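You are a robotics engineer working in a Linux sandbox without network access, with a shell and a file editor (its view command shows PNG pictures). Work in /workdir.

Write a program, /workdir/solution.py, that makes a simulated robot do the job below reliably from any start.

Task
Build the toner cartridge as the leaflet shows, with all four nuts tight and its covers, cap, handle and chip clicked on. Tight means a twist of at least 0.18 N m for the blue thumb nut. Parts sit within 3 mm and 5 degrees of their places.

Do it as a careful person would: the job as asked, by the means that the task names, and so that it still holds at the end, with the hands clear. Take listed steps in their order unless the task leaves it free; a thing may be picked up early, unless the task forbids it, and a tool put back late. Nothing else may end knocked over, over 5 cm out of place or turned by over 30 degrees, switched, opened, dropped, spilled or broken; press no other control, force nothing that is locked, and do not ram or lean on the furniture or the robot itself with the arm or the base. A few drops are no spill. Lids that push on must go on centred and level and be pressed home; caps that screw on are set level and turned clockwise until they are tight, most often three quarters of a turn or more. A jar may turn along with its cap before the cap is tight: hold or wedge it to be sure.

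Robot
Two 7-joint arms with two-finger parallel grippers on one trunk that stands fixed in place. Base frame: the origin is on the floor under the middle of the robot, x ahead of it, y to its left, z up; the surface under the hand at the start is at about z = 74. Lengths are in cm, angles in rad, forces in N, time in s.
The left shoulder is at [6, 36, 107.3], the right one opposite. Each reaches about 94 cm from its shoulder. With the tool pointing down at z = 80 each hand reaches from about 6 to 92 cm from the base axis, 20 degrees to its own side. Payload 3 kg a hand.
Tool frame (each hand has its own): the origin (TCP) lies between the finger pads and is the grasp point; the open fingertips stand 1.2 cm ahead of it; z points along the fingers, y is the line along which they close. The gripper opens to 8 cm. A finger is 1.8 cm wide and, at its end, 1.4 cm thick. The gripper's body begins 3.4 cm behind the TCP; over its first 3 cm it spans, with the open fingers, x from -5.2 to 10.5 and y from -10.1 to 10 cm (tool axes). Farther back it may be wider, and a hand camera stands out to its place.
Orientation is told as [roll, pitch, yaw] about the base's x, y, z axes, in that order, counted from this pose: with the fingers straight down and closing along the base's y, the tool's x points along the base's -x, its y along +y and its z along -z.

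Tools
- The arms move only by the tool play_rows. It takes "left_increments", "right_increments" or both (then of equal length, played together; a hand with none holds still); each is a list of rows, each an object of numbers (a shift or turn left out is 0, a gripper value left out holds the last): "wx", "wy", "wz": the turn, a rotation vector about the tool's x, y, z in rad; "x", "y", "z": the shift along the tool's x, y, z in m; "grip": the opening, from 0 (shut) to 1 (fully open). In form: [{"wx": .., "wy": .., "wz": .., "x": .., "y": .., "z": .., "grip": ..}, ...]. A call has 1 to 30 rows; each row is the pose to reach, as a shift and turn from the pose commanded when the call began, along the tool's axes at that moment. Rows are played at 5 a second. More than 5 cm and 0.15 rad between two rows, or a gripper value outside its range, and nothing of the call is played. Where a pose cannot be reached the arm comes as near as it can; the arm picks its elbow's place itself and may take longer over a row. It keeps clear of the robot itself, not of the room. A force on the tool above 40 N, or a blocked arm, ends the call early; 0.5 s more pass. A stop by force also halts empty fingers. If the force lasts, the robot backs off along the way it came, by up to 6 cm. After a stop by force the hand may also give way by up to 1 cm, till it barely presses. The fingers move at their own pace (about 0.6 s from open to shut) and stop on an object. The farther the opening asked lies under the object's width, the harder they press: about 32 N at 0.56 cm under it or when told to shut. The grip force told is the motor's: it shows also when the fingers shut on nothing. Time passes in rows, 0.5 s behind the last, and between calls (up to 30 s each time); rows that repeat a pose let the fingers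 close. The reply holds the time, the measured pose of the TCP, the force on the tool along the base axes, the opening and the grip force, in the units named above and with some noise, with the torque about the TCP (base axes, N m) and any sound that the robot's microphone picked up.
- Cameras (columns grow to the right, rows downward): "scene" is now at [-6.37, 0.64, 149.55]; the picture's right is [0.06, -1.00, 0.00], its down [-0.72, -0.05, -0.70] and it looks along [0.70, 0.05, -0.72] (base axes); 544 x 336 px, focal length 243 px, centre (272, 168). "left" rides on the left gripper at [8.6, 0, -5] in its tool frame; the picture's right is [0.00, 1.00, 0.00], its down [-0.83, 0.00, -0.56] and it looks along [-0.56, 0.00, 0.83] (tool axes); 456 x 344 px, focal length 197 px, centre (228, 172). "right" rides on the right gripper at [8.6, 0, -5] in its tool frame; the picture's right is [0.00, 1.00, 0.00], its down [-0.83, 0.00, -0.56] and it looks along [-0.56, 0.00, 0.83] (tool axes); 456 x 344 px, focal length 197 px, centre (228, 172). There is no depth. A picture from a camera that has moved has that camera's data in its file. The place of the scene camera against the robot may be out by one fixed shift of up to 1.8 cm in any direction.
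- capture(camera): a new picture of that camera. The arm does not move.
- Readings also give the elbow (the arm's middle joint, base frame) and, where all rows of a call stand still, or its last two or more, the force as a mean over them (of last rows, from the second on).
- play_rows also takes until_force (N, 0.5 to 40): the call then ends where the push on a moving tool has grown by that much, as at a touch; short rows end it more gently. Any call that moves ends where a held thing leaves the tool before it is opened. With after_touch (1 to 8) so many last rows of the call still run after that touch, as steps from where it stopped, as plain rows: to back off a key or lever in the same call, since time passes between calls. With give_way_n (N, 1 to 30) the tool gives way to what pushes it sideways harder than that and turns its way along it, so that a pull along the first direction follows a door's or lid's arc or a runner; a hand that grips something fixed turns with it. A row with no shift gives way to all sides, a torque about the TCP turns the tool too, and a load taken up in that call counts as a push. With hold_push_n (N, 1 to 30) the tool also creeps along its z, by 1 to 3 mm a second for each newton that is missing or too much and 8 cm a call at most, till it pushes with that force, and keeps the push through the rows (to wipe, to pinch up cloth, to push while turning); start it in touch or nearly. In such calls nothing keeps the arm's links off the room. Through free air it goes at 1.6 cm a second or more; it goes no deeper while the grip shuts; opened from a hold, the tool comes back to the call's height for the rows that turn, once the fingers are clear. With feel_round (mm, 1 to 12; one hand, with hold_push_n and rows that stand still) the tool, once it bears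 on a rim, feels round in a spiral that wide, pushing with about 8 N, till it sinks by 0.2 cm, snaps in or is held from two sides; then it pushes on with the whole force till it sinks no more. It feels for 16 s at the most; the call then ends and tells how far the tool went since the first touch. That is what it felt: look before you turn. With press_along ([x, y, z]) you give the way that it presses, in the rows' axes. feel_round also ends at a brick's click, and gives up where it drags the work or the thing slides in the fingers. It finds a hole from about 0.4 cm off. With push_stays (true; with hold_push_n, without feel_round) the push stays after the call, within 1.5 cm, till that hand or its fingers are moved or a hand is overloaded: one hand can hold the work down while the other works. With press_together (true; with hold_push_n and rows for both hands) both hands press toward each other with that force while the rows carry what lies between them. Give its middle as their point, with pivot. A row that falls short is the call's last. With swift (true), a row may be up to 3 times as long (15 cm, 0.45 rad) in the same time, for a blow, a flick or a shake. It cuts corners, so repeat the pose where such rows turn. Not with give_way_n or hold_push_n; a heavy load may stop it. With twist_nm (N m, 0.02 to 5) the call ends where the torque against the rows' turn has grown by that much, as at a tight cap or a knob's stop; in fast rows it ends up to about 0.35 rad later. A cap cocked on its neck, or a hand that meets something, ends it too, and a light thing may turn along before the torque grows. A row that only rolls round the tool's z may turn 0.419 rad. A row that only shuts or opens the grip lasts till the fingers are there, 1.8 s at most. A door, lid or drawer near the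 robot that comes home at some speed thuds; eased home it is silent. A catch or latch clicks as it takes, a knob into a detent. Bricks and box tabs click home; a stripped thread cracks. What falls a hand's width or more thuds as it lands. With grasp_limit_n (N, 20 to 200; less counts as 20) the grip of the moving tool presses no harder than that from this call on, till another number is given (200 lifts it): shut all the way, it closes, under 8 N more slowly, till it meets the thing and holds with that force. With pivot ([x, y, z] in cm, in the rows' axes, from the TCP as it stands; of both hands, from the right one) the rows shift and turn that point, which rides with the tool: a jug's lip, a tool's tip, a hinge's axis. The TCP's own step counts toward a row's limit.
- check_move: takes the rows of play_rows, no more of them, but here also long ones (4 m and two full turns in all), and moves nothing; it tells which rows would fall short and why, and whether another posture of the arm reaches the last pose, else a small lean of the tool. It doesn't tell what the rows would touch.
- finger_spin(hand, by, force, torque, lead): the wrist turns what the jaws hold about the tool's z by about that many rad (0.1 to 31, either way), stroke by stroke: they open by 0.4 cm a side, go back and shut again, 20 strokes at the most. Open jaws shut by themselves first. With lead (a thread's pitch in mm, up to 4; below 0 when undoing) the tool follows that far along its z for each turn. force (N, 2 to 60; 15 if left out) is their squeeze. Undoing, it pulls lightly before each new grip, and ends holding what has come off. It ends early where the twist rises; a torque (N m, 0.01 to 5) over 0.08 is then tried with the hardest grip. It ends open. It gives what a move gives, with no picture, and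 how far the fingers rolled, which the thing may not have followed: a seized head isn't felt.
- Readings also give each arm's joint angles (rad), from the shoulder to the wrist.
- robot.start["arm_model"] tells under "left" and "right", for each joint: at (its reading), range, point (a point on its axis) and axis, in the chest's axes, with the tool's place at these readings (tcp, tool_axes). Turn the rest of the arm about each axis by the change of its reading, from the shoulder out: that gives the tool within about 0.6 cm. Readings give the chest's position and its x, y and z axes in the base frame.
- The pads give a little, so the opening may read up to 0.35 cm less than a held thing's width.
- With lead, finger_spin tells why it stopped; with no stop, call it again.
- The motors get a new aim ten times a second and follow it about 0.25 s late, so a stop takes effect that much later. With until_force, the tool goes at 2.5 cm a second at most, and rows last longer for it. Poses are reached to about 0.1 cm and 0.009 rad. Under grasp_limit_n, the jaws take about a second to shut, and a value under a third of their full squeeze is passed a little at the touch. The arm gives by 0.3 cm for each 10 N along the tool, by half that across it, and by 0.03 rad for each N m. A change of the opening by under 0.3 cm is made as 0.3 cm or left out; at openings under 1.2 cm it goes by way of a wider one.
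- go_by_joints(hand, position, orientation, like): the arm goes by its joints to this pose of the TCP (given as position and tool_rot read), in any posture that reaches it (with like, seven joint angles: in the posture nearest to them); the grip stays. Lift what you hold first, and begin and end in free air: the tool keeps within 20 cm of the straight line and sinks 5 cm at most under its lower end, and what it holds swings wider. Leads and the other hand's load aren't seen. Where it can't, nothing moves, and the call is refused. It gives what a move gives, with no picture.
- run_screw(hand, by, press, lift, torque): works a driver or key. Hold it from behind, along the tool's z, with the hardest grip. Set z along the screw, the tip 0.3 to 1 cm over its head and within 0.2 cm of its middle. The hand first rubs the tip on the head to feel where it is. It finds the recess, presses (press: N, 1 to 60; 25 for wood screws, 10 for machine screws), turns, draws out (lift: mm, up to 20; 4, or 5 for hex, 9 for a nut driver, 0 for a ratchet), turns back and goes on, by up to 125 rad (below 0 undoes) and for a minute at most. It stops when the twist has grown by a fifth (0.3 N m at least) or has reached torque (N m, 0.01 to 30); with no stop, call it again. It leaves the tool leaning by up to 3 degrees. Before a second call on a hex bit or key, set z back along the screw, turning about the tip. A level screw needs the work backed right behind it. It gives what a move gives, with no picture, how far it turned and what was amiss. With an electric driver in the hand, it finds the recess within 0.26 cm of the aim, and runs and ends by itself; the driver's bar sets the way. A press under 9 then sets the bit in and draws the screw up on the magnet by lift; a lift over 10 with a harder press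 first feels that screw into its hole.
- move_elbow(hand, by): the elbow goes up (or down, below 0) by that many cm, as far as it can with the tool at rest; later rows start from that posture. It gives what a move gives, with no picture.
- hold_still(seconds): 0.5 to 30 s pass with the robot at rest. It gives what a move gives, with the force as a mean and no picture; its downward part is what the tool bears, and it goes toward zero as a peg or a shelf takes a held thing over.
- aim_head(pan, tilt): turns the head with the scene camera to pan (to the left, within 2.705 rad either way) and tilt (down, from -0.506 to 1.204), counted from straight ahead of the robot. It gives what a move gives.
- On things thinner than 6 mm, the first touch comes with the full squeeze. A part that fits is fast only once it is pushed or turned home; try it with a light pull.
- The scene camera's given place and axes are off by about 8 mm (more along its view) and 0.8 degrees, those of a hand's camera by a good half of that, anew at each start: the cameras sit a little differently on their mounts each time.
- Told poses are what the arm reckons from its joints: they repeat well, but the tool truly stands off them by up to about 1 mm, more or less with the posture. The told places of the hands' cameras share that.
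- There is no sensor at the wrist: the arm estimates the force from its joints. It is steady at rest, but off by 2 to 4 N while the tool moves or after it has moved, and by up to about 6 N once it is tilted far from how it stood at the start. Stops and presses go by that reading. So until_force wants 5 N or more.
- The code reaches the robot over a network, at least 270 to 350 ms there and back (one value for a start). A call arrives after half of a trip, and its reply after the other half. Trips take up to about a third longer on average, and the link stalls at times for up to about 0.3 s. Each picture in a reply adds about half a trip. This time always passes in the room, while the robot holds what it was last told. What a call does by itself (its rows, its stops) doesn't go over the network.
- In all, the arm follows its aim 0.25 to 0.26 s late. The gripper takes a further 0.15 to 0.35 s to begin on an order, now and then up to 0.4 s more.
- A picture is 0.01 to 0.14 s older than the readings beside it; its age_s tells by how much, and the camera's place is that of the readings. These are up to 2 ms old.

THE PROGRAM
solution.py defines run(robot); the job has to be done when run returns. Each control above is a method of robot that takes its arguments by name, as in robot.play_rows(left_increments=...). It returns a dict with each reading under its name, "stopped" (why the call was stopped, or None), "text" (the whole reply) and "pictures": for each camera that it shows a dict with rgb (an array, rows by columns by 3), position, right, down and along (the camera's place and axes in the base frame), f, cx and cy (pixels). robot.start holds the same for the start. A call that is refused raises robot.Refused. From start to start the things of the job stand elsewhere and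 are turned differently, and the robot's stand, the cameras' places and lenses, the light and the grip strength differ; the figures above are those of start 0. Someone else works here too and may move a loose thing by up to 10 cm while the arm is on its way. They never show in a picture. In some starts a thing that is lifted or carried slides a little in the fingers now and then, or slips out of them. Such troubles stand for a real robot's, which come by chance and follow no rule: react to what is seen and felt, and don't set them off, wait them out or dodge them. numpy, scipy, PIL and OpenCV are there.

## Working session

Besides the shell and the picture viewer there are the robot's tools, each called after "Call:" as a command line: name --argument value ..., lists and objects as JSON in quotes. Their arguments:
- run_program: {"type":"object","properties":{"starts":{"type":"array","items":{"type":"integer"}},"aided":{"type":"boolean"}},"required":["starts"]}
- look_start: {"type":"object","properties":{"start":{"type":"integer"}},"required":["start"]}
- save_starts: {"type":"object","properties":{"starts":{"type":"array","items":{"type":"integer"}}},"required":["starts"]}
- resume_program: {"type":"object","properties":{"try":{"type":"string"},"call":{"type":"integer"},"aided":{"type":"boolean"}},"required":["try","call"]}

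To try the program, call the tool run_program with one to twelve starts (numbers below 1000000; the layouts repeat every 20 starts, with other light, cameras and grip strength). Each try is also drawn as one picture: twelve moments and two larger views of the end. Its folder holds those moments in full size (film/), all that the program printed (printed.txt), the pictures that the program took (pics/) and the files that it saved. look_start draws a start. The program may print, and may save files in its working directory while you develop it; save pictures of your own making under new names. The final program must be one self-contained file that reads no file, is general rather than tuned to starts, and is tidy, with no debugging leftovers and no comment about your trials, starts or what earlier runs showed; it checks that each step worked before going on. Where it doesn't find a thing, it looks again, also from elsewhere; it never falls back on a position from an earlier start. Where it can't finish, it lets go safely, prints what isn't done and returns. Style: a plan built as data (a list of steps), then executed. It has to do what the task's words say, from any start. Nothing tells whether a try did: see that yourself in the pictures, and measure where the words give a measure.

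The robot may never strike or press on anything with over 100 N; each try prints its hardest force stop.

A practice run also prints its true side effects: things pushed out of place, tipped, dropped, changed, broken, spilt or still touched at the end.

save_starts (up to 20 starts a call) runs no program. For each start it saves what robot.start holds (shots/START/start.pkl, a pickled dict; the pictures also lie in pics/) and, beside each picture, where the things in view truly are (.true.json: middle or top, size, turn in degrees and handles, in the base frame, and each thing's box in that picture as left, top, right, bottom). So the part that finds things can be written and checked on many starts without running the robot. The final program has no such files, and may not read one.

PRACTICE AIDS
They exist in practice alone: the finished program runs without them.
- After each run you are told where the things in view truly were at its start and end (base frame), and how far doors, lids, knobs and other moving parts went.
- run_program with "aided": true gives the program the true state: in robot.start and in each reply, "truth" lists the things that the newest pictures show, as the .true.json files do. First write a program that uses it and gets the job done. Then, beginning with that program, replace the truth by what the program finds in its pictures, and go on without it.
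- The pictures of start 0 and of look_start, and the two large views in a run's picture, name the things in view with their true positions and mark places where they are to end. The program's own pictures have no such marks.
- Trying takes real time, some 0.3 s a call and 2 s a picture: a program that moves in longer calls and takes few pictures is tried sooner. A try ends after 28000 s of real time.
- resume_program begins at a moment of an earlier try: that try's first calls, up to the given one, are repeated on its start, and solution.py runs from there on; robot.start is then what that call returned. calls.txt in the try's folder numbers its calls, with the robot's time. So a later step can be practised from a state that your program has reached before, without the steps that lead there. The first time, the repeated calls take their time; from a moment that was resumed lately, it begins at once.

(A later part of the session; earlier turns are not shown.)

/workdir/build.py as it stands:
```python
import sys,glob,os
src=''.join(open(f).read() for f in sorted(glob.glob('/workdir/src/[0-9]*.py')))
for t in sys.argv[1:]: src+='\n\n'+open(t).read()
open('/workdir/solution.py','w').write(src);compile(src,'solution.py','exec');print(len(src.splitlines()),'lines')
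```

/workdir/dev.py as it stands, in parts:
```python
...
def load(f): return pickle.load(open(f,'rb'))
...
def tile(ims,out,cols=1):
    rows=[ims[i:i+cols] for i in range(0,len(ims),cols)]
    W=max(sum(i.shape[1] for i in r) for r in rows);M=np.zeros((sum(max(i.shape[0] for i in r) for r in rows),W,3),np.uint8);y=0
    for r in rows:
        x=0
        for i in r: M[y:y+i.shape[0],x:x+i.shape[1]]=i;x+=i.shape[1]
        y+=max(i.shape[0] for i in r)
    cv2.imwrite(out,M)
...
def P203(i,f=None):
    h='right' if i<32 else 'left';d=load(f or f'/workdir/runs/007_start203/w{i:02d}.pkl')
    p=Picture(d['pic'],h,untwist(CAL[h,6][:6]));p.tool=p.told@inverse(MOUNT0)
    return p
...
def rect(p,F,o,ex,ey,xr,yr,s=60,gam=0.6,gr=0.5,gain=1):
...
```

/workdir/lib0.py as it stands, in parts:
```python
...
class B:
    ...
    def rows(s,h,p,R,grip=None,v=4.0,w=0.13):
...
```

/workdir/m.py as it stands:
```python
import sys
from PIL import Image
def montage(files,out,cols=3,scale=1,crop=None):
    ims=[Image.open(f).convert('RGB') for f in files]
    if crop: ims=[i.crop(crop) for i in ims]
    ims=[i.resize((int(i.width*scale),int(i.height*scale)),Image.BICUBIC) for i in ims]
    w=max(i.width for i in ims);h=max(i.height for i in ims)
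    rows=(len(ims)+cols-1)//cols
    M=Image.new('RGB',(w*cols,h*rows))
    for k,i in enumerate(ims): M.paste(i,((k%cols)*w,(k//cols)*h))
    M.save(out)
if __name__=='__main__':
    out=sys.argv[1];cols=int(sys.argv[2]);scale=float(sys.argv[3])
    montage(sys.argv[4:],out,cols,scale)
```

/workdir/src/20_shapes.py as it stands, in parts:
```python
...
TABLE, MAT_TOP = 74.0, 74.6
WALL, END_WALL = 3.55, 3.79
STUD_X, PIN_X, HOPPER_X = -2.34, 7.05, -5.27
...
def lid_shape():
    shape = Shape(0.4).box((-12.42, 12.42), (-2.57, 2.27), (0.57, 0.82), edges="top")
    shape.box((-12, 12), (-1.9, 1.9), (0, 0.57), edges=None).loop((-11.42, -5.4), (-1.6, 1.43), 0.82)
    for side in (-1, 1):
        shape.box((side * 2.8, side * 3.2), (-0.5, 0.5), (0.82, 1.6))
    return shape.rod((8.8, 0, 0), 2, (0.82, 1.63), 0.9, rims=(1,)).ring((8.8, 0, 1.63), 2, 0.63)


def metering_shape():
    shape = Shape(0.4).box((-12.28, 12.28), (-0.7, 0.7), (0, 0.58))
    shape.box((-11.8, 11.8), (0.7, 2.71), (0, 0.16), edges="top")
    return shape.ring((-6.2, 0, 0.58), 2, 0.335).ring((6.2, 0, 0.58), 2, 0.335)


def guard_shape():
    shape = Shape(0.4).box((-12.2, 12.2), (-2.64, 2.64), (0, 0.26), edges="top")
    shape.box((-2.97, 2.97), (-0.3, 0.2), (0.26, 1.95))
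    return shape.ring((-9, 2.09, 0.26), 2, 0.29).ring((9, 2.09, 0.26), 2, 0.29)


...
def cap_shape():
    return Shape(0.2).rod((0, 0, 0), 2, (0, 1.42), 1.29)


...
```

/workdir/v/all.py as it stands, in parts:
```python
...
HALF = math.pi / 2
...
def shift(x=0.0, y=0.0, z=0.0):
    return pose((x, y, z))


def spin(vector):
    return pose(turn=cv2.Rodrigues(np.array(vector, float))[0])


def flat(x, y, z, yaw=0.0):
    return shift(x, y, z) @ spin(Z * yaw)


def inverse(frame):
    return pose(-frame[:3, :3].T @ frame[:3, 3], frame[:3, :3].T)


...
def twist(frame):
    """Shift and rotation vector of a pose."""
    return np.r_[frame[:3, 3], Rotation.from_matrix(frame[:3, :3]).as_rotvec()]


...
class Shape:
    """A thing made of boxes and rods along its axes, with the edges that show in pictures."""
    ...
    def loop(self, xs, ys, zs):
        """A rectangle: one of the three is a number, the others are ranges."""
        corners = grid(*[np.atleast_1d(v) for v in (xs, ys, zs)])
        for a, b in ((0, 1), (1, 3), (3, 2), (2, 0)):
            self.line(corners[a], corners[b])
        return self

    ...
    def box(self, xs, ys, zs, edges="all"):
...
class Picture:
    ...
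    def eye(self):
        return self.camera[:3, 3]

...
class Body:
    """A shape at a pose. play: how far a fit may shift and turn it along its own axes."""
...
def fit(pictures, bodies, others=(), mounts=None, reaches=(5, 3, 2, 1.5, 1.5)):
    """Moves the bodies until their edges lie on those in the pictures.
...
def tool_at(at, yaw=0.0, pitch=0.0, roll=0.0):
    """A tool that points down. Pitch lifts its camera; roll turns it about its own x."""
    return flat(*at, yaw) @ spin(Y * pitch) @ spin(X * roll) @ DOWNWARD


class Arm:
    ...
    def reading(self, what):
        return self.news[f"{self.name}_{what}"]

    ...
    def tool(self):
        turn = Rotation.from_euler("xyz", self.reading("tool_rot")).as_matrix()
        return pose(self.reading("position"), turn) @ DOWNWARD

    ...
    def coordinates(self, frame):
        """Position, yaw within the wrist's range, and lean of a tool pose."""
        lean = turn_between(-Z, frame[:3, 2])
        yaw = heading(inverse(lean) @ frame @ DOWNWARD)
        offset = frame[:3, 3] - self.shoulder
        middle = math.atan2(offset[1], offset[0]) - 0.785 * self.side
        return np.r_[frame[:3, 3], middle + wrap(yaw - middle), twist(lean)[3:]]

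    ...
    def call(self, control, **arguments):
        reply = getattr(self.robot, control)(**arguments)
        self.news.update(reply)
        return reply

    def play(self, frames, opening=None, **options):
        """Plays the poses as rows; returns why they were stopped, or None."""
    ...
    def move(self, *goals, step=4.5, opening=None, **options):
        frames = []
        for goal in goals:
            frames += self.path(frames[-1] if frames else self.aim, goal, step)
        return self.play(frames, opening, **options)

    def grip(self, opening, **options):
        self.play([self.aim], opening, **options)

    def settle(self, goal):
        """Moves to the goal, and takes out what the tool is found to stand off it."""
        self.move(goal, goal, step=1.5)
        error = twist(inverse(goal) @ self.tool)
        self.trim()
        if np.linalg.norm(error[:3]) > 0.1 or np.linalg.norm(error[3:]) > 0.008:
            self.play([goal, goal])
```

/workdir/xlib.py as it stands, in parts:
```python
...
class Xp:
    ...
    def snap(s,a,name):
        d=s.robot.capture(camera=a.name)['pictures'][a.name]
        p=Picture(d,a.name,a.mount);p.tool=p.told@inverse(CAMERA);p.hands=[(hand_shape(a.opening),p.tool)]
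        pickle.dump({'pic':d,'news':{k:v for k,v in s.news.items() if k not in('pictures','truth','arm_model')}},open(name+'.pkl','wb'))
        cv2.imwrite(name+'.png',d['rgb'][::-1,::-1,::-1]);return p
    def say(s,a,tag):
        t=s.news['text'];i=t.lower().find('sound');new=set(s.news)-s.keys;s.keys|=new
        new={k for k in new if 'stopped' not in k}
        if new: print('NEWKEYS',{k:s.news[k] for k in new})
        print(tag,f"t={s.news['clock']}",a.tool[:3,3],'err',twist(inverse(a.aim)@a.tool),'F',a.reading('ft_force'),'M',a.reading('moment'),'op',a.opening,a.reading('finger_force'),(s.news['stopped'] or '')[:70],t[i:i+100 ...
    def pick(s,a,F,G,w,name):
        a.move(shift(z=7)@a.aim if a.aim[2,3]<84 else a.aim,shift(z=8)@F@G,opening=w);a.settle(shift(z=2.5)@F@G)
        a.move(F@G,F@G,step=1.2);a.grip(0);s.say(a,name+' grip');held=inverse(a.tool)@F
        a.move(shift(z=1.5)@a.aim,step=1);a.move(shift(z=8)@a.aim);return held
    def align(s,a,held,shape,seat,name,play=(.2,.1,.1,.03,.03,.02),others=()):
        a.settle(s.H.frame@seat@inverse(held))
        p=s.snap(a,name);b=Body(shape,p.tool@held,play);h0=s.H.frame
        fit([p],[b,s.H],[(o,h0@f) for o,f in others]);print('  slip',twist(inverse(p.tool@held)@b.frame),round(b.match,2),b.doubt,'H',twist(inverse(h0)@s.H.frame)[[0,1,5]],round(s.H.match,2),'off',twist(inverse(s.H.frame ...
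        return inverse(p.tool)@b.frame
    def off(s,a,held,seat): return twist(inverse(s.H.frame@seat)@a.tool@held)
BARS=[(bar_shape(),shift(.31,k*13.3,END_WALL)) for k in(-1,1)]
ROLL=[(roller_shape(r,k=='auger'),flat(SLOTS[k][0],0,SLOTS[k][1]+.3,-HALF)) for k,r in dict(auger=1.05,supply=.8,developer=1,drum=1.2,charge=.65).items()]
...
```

View /workdir/v/a.png

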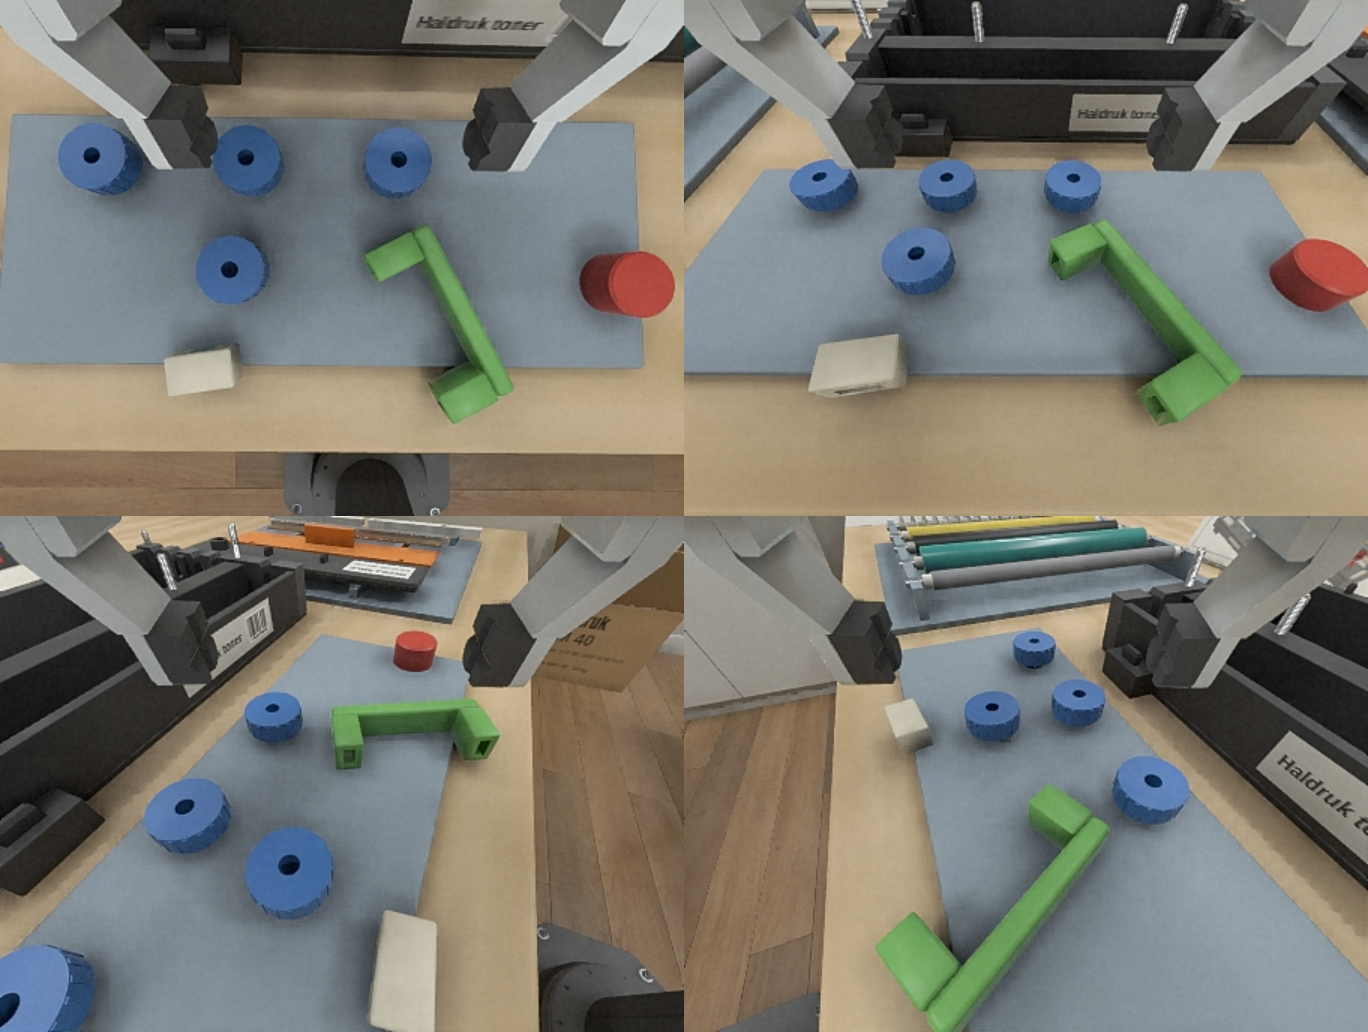

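```bash
cd /workdir && sed -i 's/^WALL, END_WALL = 3.55, 3.79/WALL, END_WALL = 3.6, 3.8/' src/20_shapes.py && python3 - <<'E'
s=open('src/20_shapes.py').read()
s=s.replace('(0.57, 0.82), edges="top")','(0.4, 0.8), edges="top")').replace('(0, 0.57), edges=None).loop((-11.42, -5.4), (-1.6, 1.43), 0.82)','(0, 0.4), edges=None).loop((-11.42, -5.4), (-1.6, 1.43), 0.82)').replace('(-0.5, 0.5), (0.82, 1.6))','(-0.5, 0.5), (0.8, 1.6))').replace('2, (0.82, 1.63), 0.9','2, (0.8, 1.63), 0.9')
open('src/20_shapes.py','w').write(s)
E
cat > x5.py <<'E'
def stroke(a,by,back=True,**o):
    n=math.ceil(abs(by)/.41);rows=[dict(wz=by*(i+1)/n,z=by*(i+1)/n/6.283/1000) for i in range(n)]
    if back:
        z=rows[-1]['z'];rows+=[dict(wz=by,z=z),dict(wz=by,z=z,grip=3.3/8)]+[dict(wz=by*(n-i-1)/n,z=z) for i in range(n)]+[dict(z=z),dict(z=z,grip=0)]
    r=a.call('play_rows',**{a.name+'_increments':rows},**o)
    a.aim=a.tool if r['stopped'] else a.aim@shift(z=rows[-1]['z']*100)@spin(Z*rows[-1].get('wz',0))
    return r['stopped']
def tr(x,a,names):
    t=x.robot.capture(camera=a.name).get('truth');t=t['things'] if isinstance(t,dict) else t
    return [(q['name'][:9],q['centre'],q['yaw'],q['tilt']) for q in t if any(n in q['name'] for n in names) and q['centre'][0]>61]
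def run(robot):
    x=Xp(robot);L,R=x.L,x.R
    x.H.frame=flat(71.15,4.87,74,-0.014)
    T=x.H.frame@tool_at((2,13.3,4.6+1.22),-HALF)
    L.move(shift(z=12)@T,shift(z=.6)@T,opening=0);x.say(L,'L above')
    L.play([L.aim]*10,hold_push_n=15,push_stays=True);x.say(L,'L press');print(x.news['text'][:300])
    R.grip(3.3);R.move(shift(z=.25)@R.aim@spin(Z*-.53));R.grip(0)
    for k in range(6):
        y0=R.coordinates(R.tool)[3];st=stroke(R,4.9,twist_nm=.45);x.say(R,f'stroke{k} {R.coordinates(R.tool)[3]-y0:.2f}');print(tr(x,R,('nut','housing')),L.reading('ft_force'))
        if st: break
    R.grip(3.3);R.move(tool_at(R.aim[:3,3],2.5));R.grip(0);print(tr(x,R,('nut','housing')))
    y0=R.coordinates(R.tool)[3]
    for k in range(12):
        R.play([R.aim@spin(Z*(.04 if k<6 else .2))]*3);print(k,round(R.coordinates(R.tool)[3]-y0,3),round(R.coordinates(R.aim)[3]-y0,3),R.reading('moment'),R.reading('ft_force'),R.tool[:3,3],tr(x,R,('nut','housing')) if k%2 else '')
    R.grip(3.6);R.move(shift(z=8)@R.aim);L.move(shift(z=8)@L.tool,tool_at((45,45,100),0))
    O=ROLL+BARS+[(lid_shape(),flat(HOPPER_X,0,3.2,-HALF)),(metering_shape(),flat(STUD_X,0,3.6,-HALF))]
    for name,shape,F,G,w,seat,up,top in(('guard',guard_shape(),flat(67.02,-23.224,75.5,-.003),tool_at((0,-.05,1.7),0),2.5,flat(5.21,0,3.6,-HALF),2.0,1.95),('cap',cap_shape(),flat(52.609,-3.757,74.6),tool_at((0,0,1.7),0),4,flat(HOPPER_X,-8.8,4.0),1.5,1.42)):
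        held=x.pick(R,F,G,w,name)
        R.move(x.H.frame@shift(z=7)@seat@inverse(held))
        held=x.align(R,held,shape,shift(z=up)@seat,name,others=O,play=(.2,.1,.1,.03,.03,.02))
        S=x.H.frame@seat
        R.settle(shift(z=up-.5)@S@inverse(held));print('  at',x.off(R,held,seat))
        R.move(shift(z=-.1)@S@inverse(held),step=.2,until_force=6);x.say(R,'lower');print('  got',x.off(R,held,seat));x.snap(R,name+'1')
        for k in range(6):
            R.move(shift(z=-.25)@R.aim,shift(z=-.25)@R.aim,shift(z=-.25)@R.aim,step=.1);x.say(R,'press');print('  got',x.off(R,held,seat))
            if x.news['stopped']: break
        x.snap(R,name+'2');R.move(shift(z=.05)@R.tool);R.grip(w);R.move(shift(z=4)@R.aim);p=x.snap(R,name+'3')
        b=Body(shape,x.H.frame@seat,(.3,.3,.3,.05,.05,.05));fit([p],[x.H,b],[(o,x.H.frame@f) for o,f in O]);print('after',twist(inverse(x.H.frame@seat)@b.frame),b.match,twist(x.H.frame),tr(x,R,(name,)))
        R.move(shift(z=4)@R.aim)
E
python3 build.py xlib.py x5.py
```

```text
633 lines
```

Call:
resume_program --try "013_start203" --call 243 --aided true

```text
start 203: the program ran to its end; ended at 560 s after 92 calls; force stops 0; side effects: none; picture: runs/015_start203/film.png
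truly, at the start (base frame, cm): cartridge housing middle [70.2, 4.8, 76.9], turned -90.0 degrees; toner auger middle [64.9, 50.1, 76.6], turned 0.0 degrees; supply roller middle [64.9, 44.9, 76.6], turned 0.0 degrees; developer roller middle [64.9, 39.7, 76.6], turned 0.0 degrees; imaging drum middle [64.9, 34.3, 76.6], turned 0.0 degrees; charge roller middle [64.9, 29.1, 76.6], turned 0.0 degrees; metering bar middle [67.0, -30.6, 75.8], turned 0.0 degrees; bearing bar middle [59.0, -36.2, 75.9], turned -90.0 degrees; bearing bar middle [75.0, -36.2, 75.9], turned -90.0 degrees; hopper lid middle [67.0, -15.3, 76.3], turned 0.0 degrees; drum guard middle [67.0, -23.2, 76.5], turned 0.0 degrees; blue thumb nut middle [57.4, 17.7, 75.3], turned -90.0 degrees; blue thumb nut middle [57.4, 5.7, 75.3], turned -90.0 degrees; blue thumb nut middle [57.4, 11.7, 75.3], turned -90.0 degrees; blue thumb nut middle [53.0, 12.2, 75.3], turned 139.0 degrees; filler cap middle [52.6, -3.8, 75.3], turned -146.0 degrees
truly, at the end (base frame, cm): cartridge housing middle [70.6, 5.0, 76.9], turned -92.0 degrees; developer roller middle [72.8, 5.0, 76.4], turned -92.0 degrees; imaging drum middle [75.2, 4.9, 76.2], turned -92.0 degrees; charge roller middle [77.1, 4.9, 76.8], turned -92.0 degrees; metering bar middle [70.2, 4.9, 77.9], turned -92.0 degrees; bearing bar middle [71.3, -8.4, 78.2], turned -92.0 degrees; bearing bar middle [72.1, 18.2, 78.2], turned -91.0 degrees; hopper lid middle [66.0, 5.1, 78.0], turned -92.0 degrees; drum guard middle [76.1, 4.3, 79.1], turned -89.0 degrees; blue thumb nut middle [57.4, 17.7, 75.3], turned -90.0 degrees; blue thumb nut middle [69.0, -1.2, 78.9], turned 58.0 degrees; blue thumb nut middle [57.4, 11.7, 75.3], turned -90.0 degrees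; blue thumb nut middle [53.0, 12.2, 75.3], turned 139.0 degrees; filler cap middle [65.9, -3.7, 78.8], turned -148.0 degrees; carrying handle middle [51.1, 4.1, 75.4], turned 28.0 degrees; counter chip middle [49.0, 13.4, 75.2], turned 99.0 degrees
, 0.27, 0.19] op 0.53 44.1  
  got [ 0.711 -0.467  0.438  0.004 -0.005  0.035]
press t=514.5 [75.74  4.04 79.76] err [ 0.028  0.054 -1.18  -0.006  0.003 -0.002] F [-4.8, -4.1, 18.7] M [-0.11, 0.28, 0.18] op 0.53 44.2  
  got [ 0.701 -0.464  0.398  0.006 -0.005  0.035]
press t=516.3 [75.76  4.06 79.76] err [ 0.045  0.075 -1.43  -0.007  0.005 -0.002] F [-6.6, -3.5, 21.7] M [-0.1, 0.28, 0.19] op 0.53 44.1  
  got [ 0.677 -0.443  0.399  0.007 -0.003  0.035]
after [-0.043 -0.278  0.863  0.041  0.06   0.009] 0.6230552296376854 [71.129  4.87  74.    -0.     0.    -0.021] [('drum guar', [76.0, 4.2, 79.1], -89.0, 2)]
cap grip t=532.1 [52.64 -3.74 76.4 ] err [-0.031  0.017 -0.1    0.004 -0.007  0.004] F [1.8, 1.0, 1.0] M [0.06, 0.34, 0.19] op 2.47 44.3  
  slip [-0.002  0.02   0.044  0.001 -0.019  0.   ] 0.93 [0.06  0.023 0.042 0.016 0.011 0.02 ] H [ 0.161  0.012 -0.013] 0.48 off [-0.079 -0.045  0.068 -0.002 -0.022  0.009]
  at [ 0.018 -0.046  0.985 -0.004 -0.005  0.002]
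lower t=542.9 [65.81 -3.71 79.88] err [-0.014  0.03  -0.225 -0.003 -0.     0.006] F [0.6, -2.4, 5.2] M [-0.08, 0.11, 0.12] op 2.47 44.0  
  got [ 0.017  0.037  0.125  0.003 -0.    -0.006]
press t=545.1 [65.81 -3.71 79.86] err [-0.011  0.029 -0.455 -0.002 -0.003  0.004] F [-1.6, -2.6, 8.8] M [-0.06, 0.14, 0.11] op 2.47 43.8  
  got [ 0.022  0.036  0.105  0.002 -0.003 -0.004]
   HEARD snap 546.9
NEWKEYS {'heard': 'snap'}
press t=546.9 [65.81 -3.75 79.79] err [-0.01  -0.012 -0.635 -0.003 -0.005  0.006] F [-4.2, -4.7, 12.5] M [0.12, 0.1, 0.09] op 2.45 43.7  
  got [ 0.027 -0.003  0.035  0.003 -0.005 -0.006]
press t=548.8 [65.84 -3.74 79.78] err [-0.037 -0.002 -0.876 -0.003 -0.005  0.006] F [-4.9, -5.5, 16.6] M [0.12, 0.15, 0.1] op 2.45 44.5  
  got [ 0.057  0.008  0.025  0.003 -0.005 -0.006]
press t=550.5 [65.84 -3.74 79.77] err [-0.034 -0.003 -1.116 -0.001 -0.009  0.005] F [-5.4, -6.8, 21.2] M [0.03, 0.13, 0.1] op 2.45 44.5  
  got [ 0.064  0.005  0.015  0.001 -0.009 -0.005]
press t=552.4 [65.85 -3.73 79.77] err [-0.04   0.006 -1.366 -0.005 -0.009  0.005] F [-7.4, -7.6, 25.6] M [0.12, 0.17, 0.1] op 2.45 43.7  
  got [ 0.073  0.022  0.015  0.005 -0.009 -0.005]
press t=554.2 [65.93 -3.7  79.63] err [-0.118  0.038 -1.477 -0.005 -0.009  0.005] F [-7.5, -7.9, 27.3] M [0.05, 0.16, 0.08] op 2.47 44.3  
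  got [ 0.152  0.055 -0.125  0.005 -0.009 -0.005]
after [-0.025  0.005  0.008 -0.001 -0.001 -0.005] 0.8938322254317148 [71.385  4.942 74.    -0.    -0.    -0.029] [('filler ca', [65.9, -3.7, 78.8], -148.0, 0)]
```

```bash
cd /workdir && head -48 runs/015_start203/printed.txt | cut -c1-330; cd runs/015_start203; python3 ../../m.py ../../v/a.png 3 1 guard.png guard1.png guard3.png cap.png cap2.png cap3.png
```

```text
NEWKEYS {"left joints allow a turn about the tool's z of": [2.793, -3.665]}
L above t=410.8 [73.33 18.1  80.34] err [-0.041 -0.005  0.08   0.     0.002 -0.004] F [1.3, -1.6, 0.4] M [0.24, 0.1, -0.1] op 0.0 33.8  
NEWKEYS {'left_still pressing with': 15}
L press t=413.6 [73.35 18.11 79.82] err [0. 0. 0. 0. 0. 0.] F [-5.0, -0.1, 15.2] M [0.24, 0.2, -0.09] op 0.0 33.7  
clock: 413.6
left_position: [73.35, 18.11, 79.82]
left_tool_rot: [0.0, 0.0, -1.581]
left_ft_force: [-5.0, -0.1, 15.2]
left_mean force: [-4.24, -0.38, 13.24]
left_still pressing with: 15
left_moment: [0.24, 0.2, -0.09]
left_opening: 0.0
left_finger_force: 33.7
left_joint angles: [0.176, 0.82, 0.098, 
stroke0 -0.00 t=425.9 [68.75 -1.27 80.34] err [-0.036  0.022 -0.048  0.005 -0.001  0.007] F [1.8, -1.4, 1.0] M [-0.01, 0.16, -0.07] op 2.5 44.3  
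[('cartridge', [70.3, 4.9, 76.9], -92.0, 0), ('blue thum', [68.8, -1.2, 79.1], 108.0, 0)] [-2.7, -1.0, 14.6]
stroke1 0.01 t=435.0 [68.72 -1.27 80.2 ] err [-0.065  0.015  0.014  0.004  0.002  0.001] F [-2.3, -0.7, 0.1] M [-0.09, -0.07, 0.04] op 2.47 44.3  
[('cartridge', [70.3, 4.9, 76.9], -92.0, 0), ('blue thum', [68.8, -1.3, 79.1], -172.0, 0)] [-1.9, -2.2, 15.7]
stroke2 -0.00 t=442.8 [68.84 -1.27 80.14] err [ 0.052  0.044 -0.004  0.001 -0.001  0.001] F [1.3, -1.0, -0.1] M [0.2, 0.16, -0.01] op 2.45 44.2  
[('cartridge', [70.4, 4.9, 76.9], -92.0, 0), ('blue thum', [68.8, -1.3, 79.0], -94.0, 0)] [-1.4, -2.4, 15.7]
stroke3 -3.68 t=446.2 [68.77 -1.26 80.11] err [0. 0. 0. 0. 0. 0.] F [2.0, 0.2, 0.7] M [0.24, -0.09, 0.13] op 2.45 44.5 stopped in row 10 (right hand): the torque grew by the amount asked; t 
[('cartridge', [70.4, 4.9, 76.9], -92.0, 0), ('blue thum', [68.8, -1.3, 78.9], 61.0, 0)] [-1.6, -2.2, 16.0]
[('cartridge', [70.4, 4.9, 76.9], -92.0, 0), ('blue thum', [68.8, -1.3, 78.9], 61.0, 0)]
0 -0.041 -0.045 [-0.2, 0.24, -0.01] [1.3, -0.5, 0.8] [68.76 -1.25 80.1 ] 
1 -0.081 -0.085 [-0.24, 0.25, 0.11] [2.0, 3.5, 0.3] [68.74 -1.22 80.1 ] [('cartridge', [70.4, 4.9, 76.9], -92.0, 0), ('blue thum', [68.8, -1.3, 78.9], 61.0, 0)]
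2 -0.114 -0.125 [-0.18, 0.25, 0.35] [3.1, 4.3, 0.2] [68.75 -1.24 80.1 ] 
3 -0.154 -0.165 [-0.13, 0.16, 0.34] [0.9, -0.4, 1.5] [68.76 -1.25 80.11] [('cartridge', [70.3, 4.9, 76.9], -92.0, 0), ('blue thum', [68.8, -1.3, 78.9], 60.0, 0)]
4 -0.191 -0.205 [-0.25, 0.42, 0.18] [2.1, -0.5, 0.3] [68.75 -1.27 80.11] 
5 -0.232 -0.245 [-0.08, 0.3, 0.25] [-3.1, -3.6, 2.1] [68.77 -1.29 80.11] [('cartridge', [70.3, 4.9, 76.9], -92.0, 0), ('blue thum', [68.8, -1.3, 78.9], 59.0, 0)]
6 -0.437 -0.445 [0.05, 0.22, 0.19] [1.0, -3.0, -0.2] [68.88 -1.42 80.11] 
7 -0.641 -0.645 [0.32, -0.03, 0.14] [-1.0, -2.8, 0.7] [68.79 -1.28 80.11] [('cartridge', [70.4, 4.9, 76.9], -92.0, 0), ('blue thum', [68.8, -1.3, 78.9], 59.0, 0)]
8 -0.828 -0.845 [0.2, 0.14, 0.42] [-3.3, -3.8, 1.6] [68.8  -1.26 80.11] 
9 -1.039 -1.045 [0.04, -0.31, 0.23] [-5.8, -1.4, 1.1] [68.82 -1.27 80.11] [('cartridge', [70.4, 4.9, 76.9], -92.0, 0), ('blue thum', [68.8, -1.3, 78.9], 58.0, 0)]
10 -1.238 -1.245 [0.0, 0.25, 0.27] [1.6, 1.9, 0.5] [68.82 -1.31 80.12] 
11 -1.435 -1.445 [-0.02, -0.05, 0.39] [-0.3, -0.4, 0.2] [68.81 -1.32 80.12] [('cartridge', [70.4, 4.9, 76.9], -92.0, 0), ('blue thum', [68.8, -1.3, 78.9], 58.0, 0)]
guard grip t=490.8 [ 67.1  -23.35  77.29] err [-0.08  -0.076 -0.09   0.002 -0.    -0.001] F [1.0, -0.9, -0.4] M [0.28, 0.1, 0.08] op 0.53 44.1  
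  slip [ 0.059 -0.066  0.028 -0.005  0.002  0.002] 0.86 [0.013 0.008 0.012 0.006 0.001 0.002] H [-0.058 -0.    -0.011] 0.16 off [ 0.669 -0.368  0.141 -0.005  0.003  0.046]
  at [ 0.715 -0.39   1.538 -0.003  0.003  0.03 ]
NEWKEYS {'right hand out of reach, approached as far as the arm can': 'row 1 (row 1: joint 7 at its end (1 is at the shoulder); short by 0.8 cm and 0.035 rad)'}
lower t=505.0 [75.69  4.   79.83] err [0. 0. 0. 0. 0. 0.] F [-0.6, -0.6, 1.1] M [-0.17, 0.25, 0.08] op 0.53 43.7 stopped in row 8 (right hand): the force on the tool changed by as muc 
  got [ 0.748 -0.524  0.468  0.001 -0.008  0.033]
press t=507.2 [75.69  3.99 79.81] err [-0.012  0.001 -0.23  -0.002 -0.001 -0.003] F [1.1, 0.2, 4.2] M [-0.09, 0.14, 0.03] op 0.53 43.2  
  got [ 0.759 -0.52   0.448  0.003 -0.009  0.036]
press t=509.0 [75.71  4.   79.8 ] err [-0.005  0.021 -0.47  -0.002  0.    -0.   ] F [-4.0, -3.0, 9.6] M [-0.15, 0.22, 0.17] op 0.53 44.3  
  got [ 0.747 -0.5    0.438  0.003 -0.008  0.033]
press t=510.8 [75.72  4.01 79.8 ] err [ 0.003  0.032 -0.72  -0.002  0.001  0.   ] F [-3.8, -2.2, 12.3] M [-0.13, 0.21, 0.17] op 0.53 44.3  
  got [ 0.735 -0.49   0.438  0.003 -0.007  0.033]
press t=512.7 [75.74  4.03 79.8 ] err [ 0.02   0.053 -0.97  -0.004  0.003 -0.002] F [-5.9, -3.7, 16.1] M [-0.14, 0.27, 0.19] op 0.53 44.1  
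```

View /workdir/v/a.png

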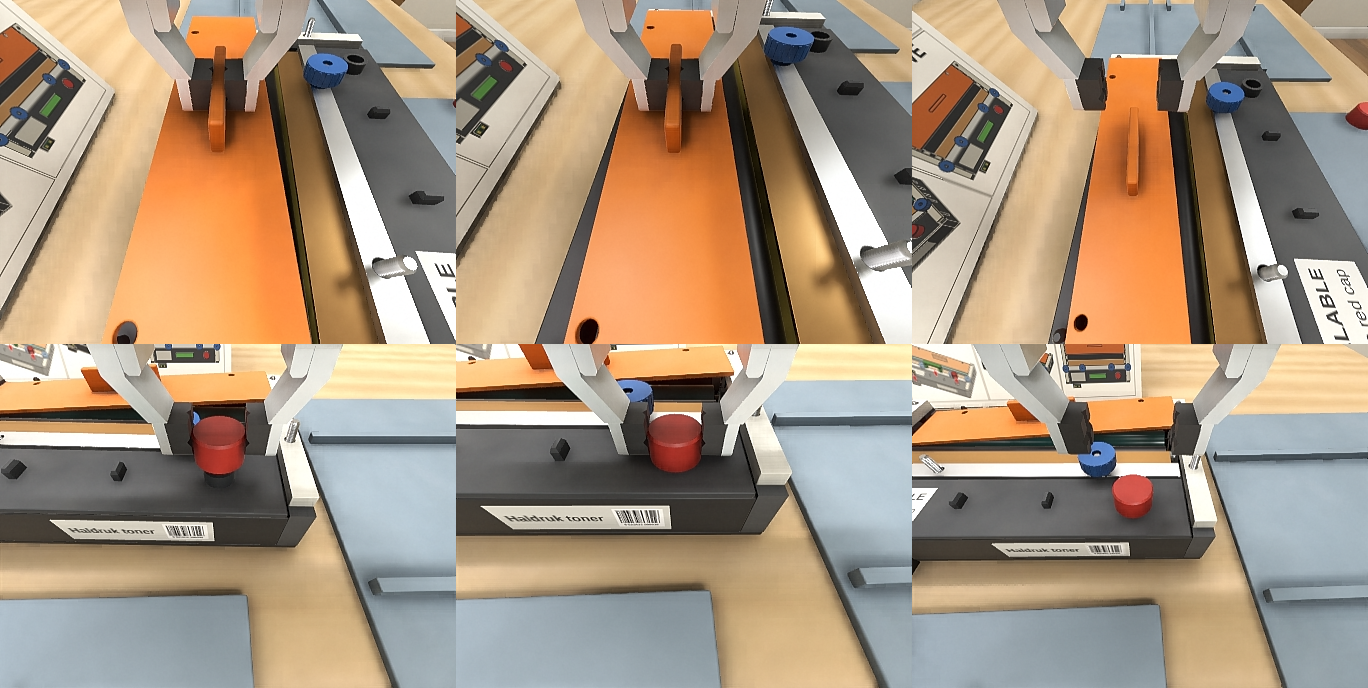

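```bash
cd /workdir
python3 - <<'E'
from dev import *
import json
ims=[]
for s in (0,1,2,4,5,6,7,10):
    d=load(f'shots/{s}/start.pkl')
    for h in ('left','right'):
        ims.append(np.ascontiguousarray(d['pictures'][h]['rgb'][::-1,::-1,::-1][30:290]))
tile(ims,'v/a.png',4)
for s in sorted(map(int,os.listdir('shots'))):
    t=json.load(open(f'shots/{s}/pics/000_scene.true.json'))['things'];d=load(f'shots/{s}/start.pkl')
    print(s,t[0]['foot_top_z'][0],d['chest position'],end=' | ')
E
```

```text
0 74.0 [-0.01, 0.0, 107.28] | 1 74.0 [-0.0, -0.01, 107.33] | 2 74.0 [-0.01, -0.0, 107.31] | 3 74.0 [0.0, -0.01, 107.29] | 4 74.0 [-0.01, 0.03, 107.3] | 5 74.0 [-0.0, 0.01, 107.31] | 6 74.0 [-0.02, 0.01, 107.3] | 7 74.0 [0.0, 0.0, 107.3] | 8 74.0 [-0.0, 0.01, 107.3] | 9 74.0 [0.01, 0.01, 107.31] | 10 74.0 [-0.0, -0.0, 107.31] | 11 74.0 [-0.02, -0.01, 107.3] | 12 74.0 [0.02, -0.01, 107.32] | 13 74.0 [0.02, -0.01, 107.29] | 14 74.0 [0.01, 0.01, 107.31] | 15 74.0 [-0.03, -0.01, 107.31] | 16 74.0 [-0.01, -0.0, 107.29] | 17 74.0 [-0.01, -0.01, 107.3] | 18 74.0 [0.01, 0.0, 107.31] | 19 74.0 [0.01, -0.02, 107.32] | 23 74.0 [-0.01, 0.02, 107.32] | 43 74.0 [0.01, -0.0, 107.3] | 63 74.0 [-0.02, -0.01, 107.3] | 83 74.0 [0.01, -0.01, 107.29] | 103 74.0 [-0.01, 0.0, 107.31] | 123 74.0 [-0.01, -0.0, 107.3] | 143 74.0 [0.03, 0.02, 107.3] | 163 74.0 [0.01, 0.0, 107.27] | 183 74.0 [0.01, -0.01, 107.29] | 203 74.0 [-0.01, 0.0, 107.29] | 223 74.0 [0.0, -0.0, 107.29] | 243 74.0 [-0.0, -0.01, 107.28] | 263 74.0 [-0.02, 0.0, 107.29] | 283 74.0 [0.01, 0.0, 107.29] | 303 74.0 [-0.0, 0.01, 107.3] | 323 74.0 [0.01, 0.01, 107.31] | 
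```

View /workdir/v/a.png

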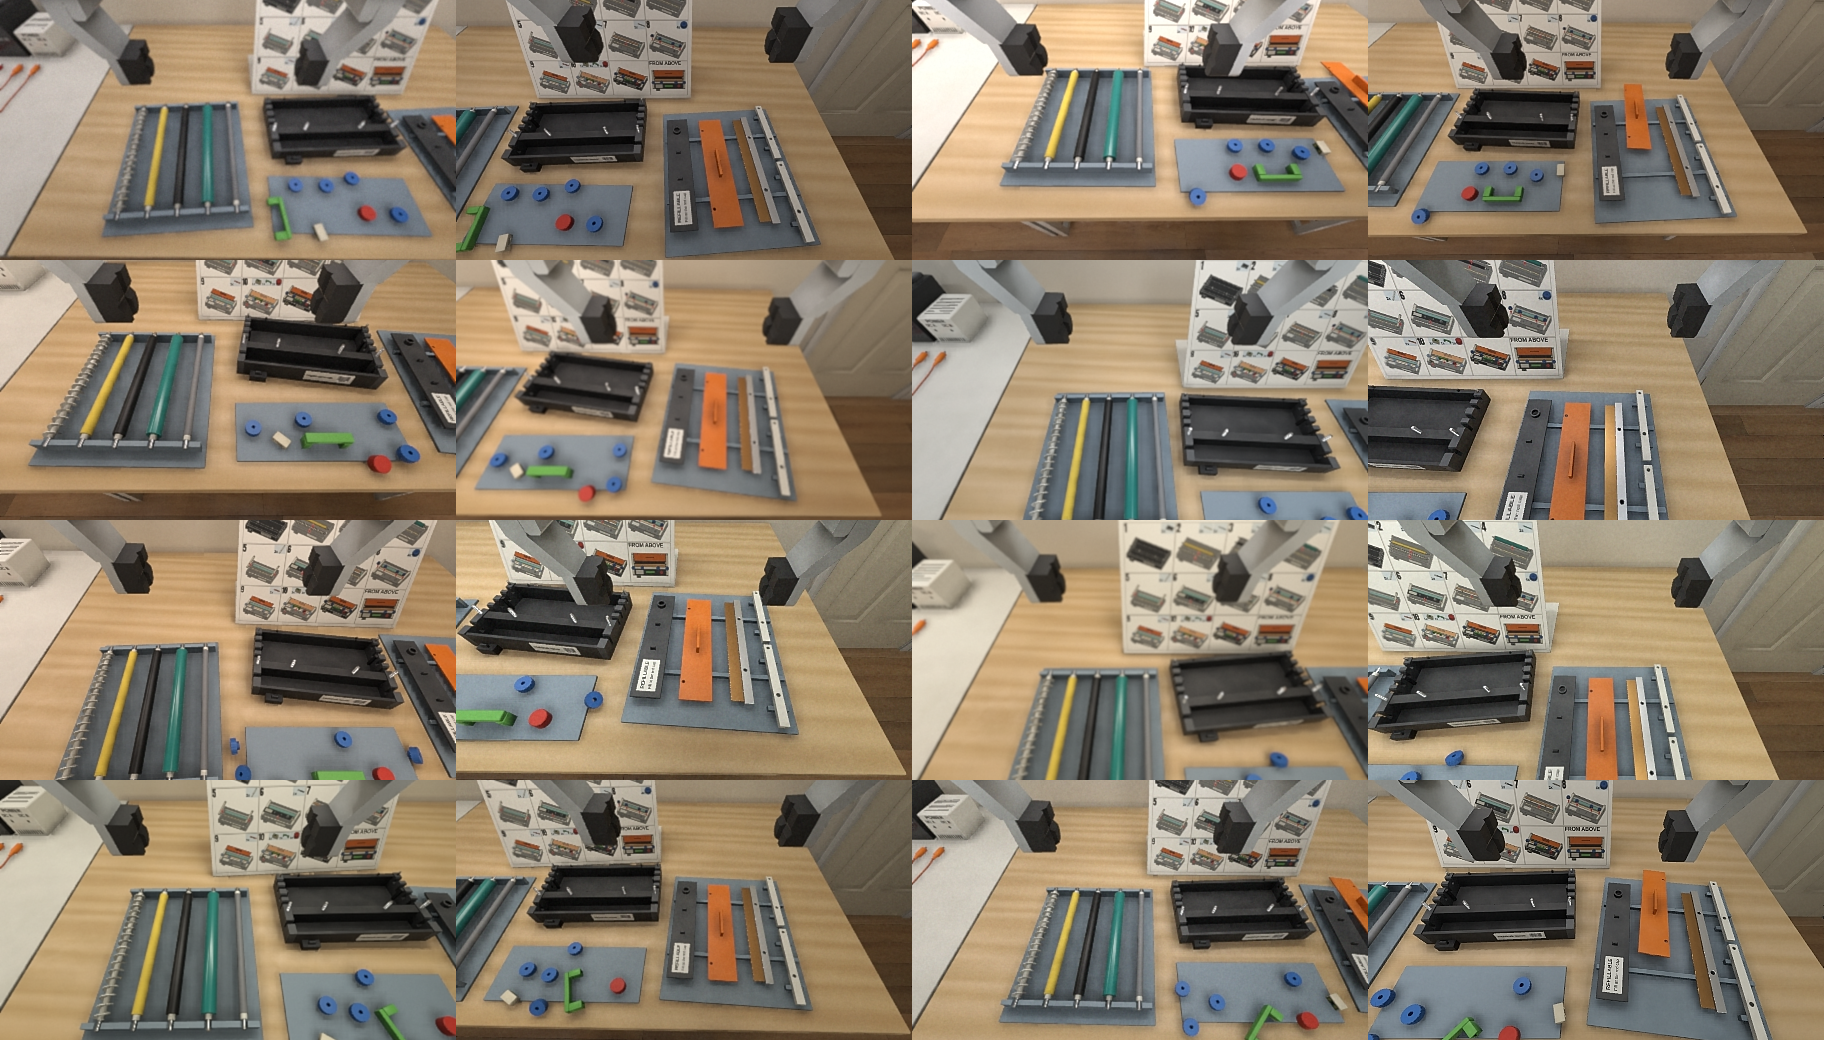

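```bash
cd /workdir && python3 - <<'E'
from dev import *
def feat(rgb):
    l=np.log(cv2.GaussianBlur(np.asarray(rgb,np.float32),(0,0),.7)+8);return np.stack([l[...,0]-l[...,1],l[...,2]-l[...,1],l.mean(-1)],-1)
def st(rgb):
    f=feat(rgb).reshape(-1,3);out=[]
    for c in ((.19,-.33),(-.1,.08)):
        c=np.array(c)
        for i in range(6):
            m=(np.linalg.norm(f[:,:2]-c,axis=1)<.07)&(f[:,2]>4.3)
            if m.sum()<50:break
            c=f[m,:2].mean(0)
        out+=[*c,np.median(f[m,2]) if m.sum()>50 else 0,m.mean()]
    return np.array(out)
A=np.array([st(load(f'shots/{s}/start.pkl')['pictures'][h]['rgb']) for s in sorted(map(int,os.listdir('shots'))) for h in('left','right')])
print(np.percentile(A,[0,5,50,95,100],axis=0))
print(np.corrcoef(A[:,[0,1,2,4,5,6]].T)[:3,3:])
for i in range(0,60,4): print(i,st(P203(i).rgb),P203(i).rgb.mean())
E
```

```text
[[ 0.078 -0.392  4.665  0.186 -0.134 -0.012  0.     0.   ]
 [ 0.137 -0.328  4.812  0.229 -0.101 -0.003  4.626  0.081]
 [ 0.179 -0.28   5.015  0.277 -0.063  0.043  4.767  0.116]
 [ 0.22  -0.234  5.172  0.346 -0.024  0.082  4.931  0.188]
 [ 0.259 -0.209  5.287  0.365  0.015  0.089  4.959  0.244]]
[[ 0.87  -0.381 -0.087]
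 [-0.416  0.781  0.199]
 [ 0.09   0.046  0.415]]
0 [ 0.156 -0.271  5.019  0.239 -0.085  0.054  4.826  0.201] 109.417816
4 [ 0.156 -0.262  5.107  0.198 -0.086  0.054  4.957  0.169] 119.28781
8 [ 0.158 -0.27   5.04   0.247 -0.08   0.048  4.791  0.075] 91.35678
12 [ 0.152 -0.255  5.114  0.27  -0.08   0.048  4.867  0.161] 107.8493
16 [ 0.152 -0.253  5.147  0.154 -0.085  0.055  4.974  0.315] 118.27895
20 [ 0.164 -0.279  5.103  0.365 -0.07   0.041  4.808  0.142] 125.26712
24 [ 0.169 -0.303  5.037  0.339 -0.077  0.042  4.684  0.205] 124.6874
28 [ 0.158 -0.267  5.177  0.116 -0.077  0.043  4.793  0.24 ] 117.78201
32 [ 0.141 -0.26   4.963  0.237 -0.101  0.066  4.774  0.189] 104.805435
36 [ 0.137 -0.249  5.088  0.235 -0.102  0.063  4.923  0.117] 115.290985
40 [ 0.138 -0.245  4.969  0.241 -0.102  0.065  4.648  0.095] 93.05348
44 [ 0.138 -0.244  4.967  0.204 -0.1    0.064  4.708  0.13 ] 91.30131
48 [ 0.135 -0.238  4.881  0.157 -0.102  0.068  4.786  0.244] 85.549835
52 [ 0.23  -0.28   4.569  0.12  -0.103  0.062  4.875  0.291] 102.00413
56 [ 0.142 -0.261  5.052  0.363 -0.102  0.058  4.621  0.261] 122.61981
```

```bash
cd /workdir && python3 - <<'E'
from dev import *
ims=[]
for i in (17,20,24,53,55,57):
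    p=P203(i);ims.append(cv2.resize((255*(p.rgb/255)**.8).astype(np.uint8)[::-1,::-1,::-1],None,fx=1.2,fy=1.2));print(i,p.eye,p.camera[:3,2])
tile(ims,'v/a.png',3)
E
```

```text
17 [ 57.164 -26.39   99.93 ] [ 0.382 -0.007 -0.924]
20 [ 64.117 -19.789  98.889] [ 0.099 -0.273 -0.957]
24 [ 70.153 -33.442  89.747] [ 0.142 -0.008 -0.99 ]
53 [ 64.251  39.924 101.264] [ 0.05   0.005 -0.999]
55 [52.908 40.03  89.303] [ 0.046  0.    -0.999]
57 [72.591 39.981 88.955] [ 0.294  0.    -0.956]
```

View /workdir/v/a.png

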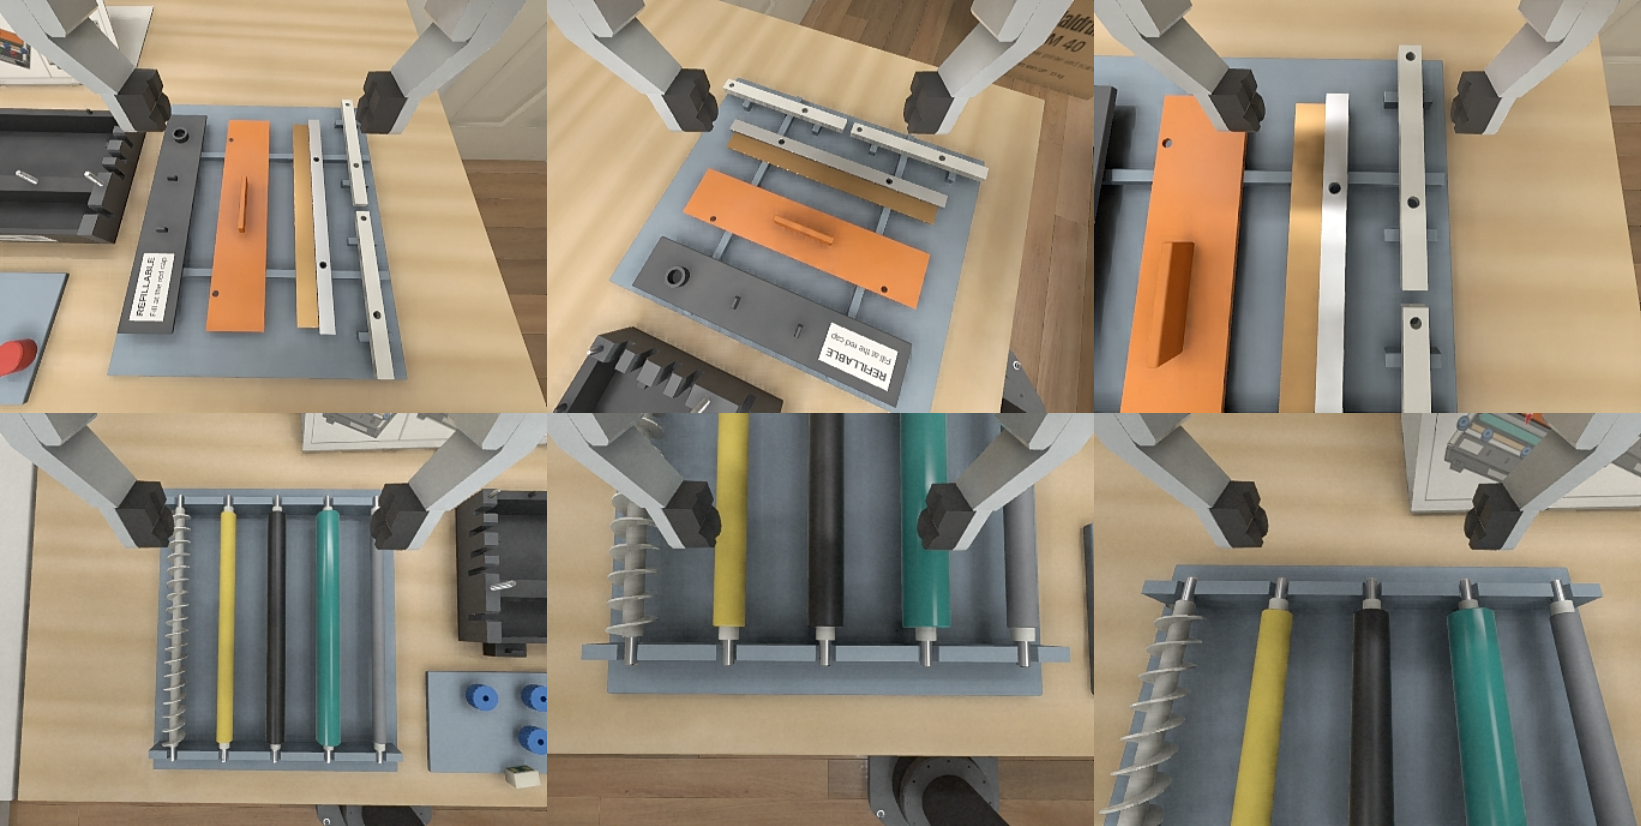

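```bash
cd /workdir && python3 - <<'E'
from dev import *
def mk(P,n):
    s=Shape(.6)
    if n=='tray':
        s.box((-P['a'],P['a']),(-P['b'],P['b']),(0,P['h']),edges='top')
        for k in(-1,1):
            s.box((k*P['r']-P['w'],k*P['r']+P['w']),(-P['c'],P['c']),(P['h'],1.5),edges='top')
    if n=='mat': s.box((-P['a'],P['a']),(-P['b'],P['b']),(0,P['h']))
    if n=='rack':
        s.box((-P['a'],P['a']),(-P['b'],P['b']),(0,P['h']),edges='top')
        for k in(-1,1): s.box((k*P['r']-P['w'],k*P['r']+P['w']),(-P['c'],P['c']),(P['h'],P['t']),edges='top')
    return s
ims=[rect(P203(17),np.eye(4),(0,0,74.6),X,Y,(46,86),(-42,-8),18,gr=2),rect(P203(53),np.eye(4),(0,0,74.6),X,Y,(44,88),(22,56),18,gr=2)]
tile(ims,'v/a.png',2)
E
```

```text
(no output)
```

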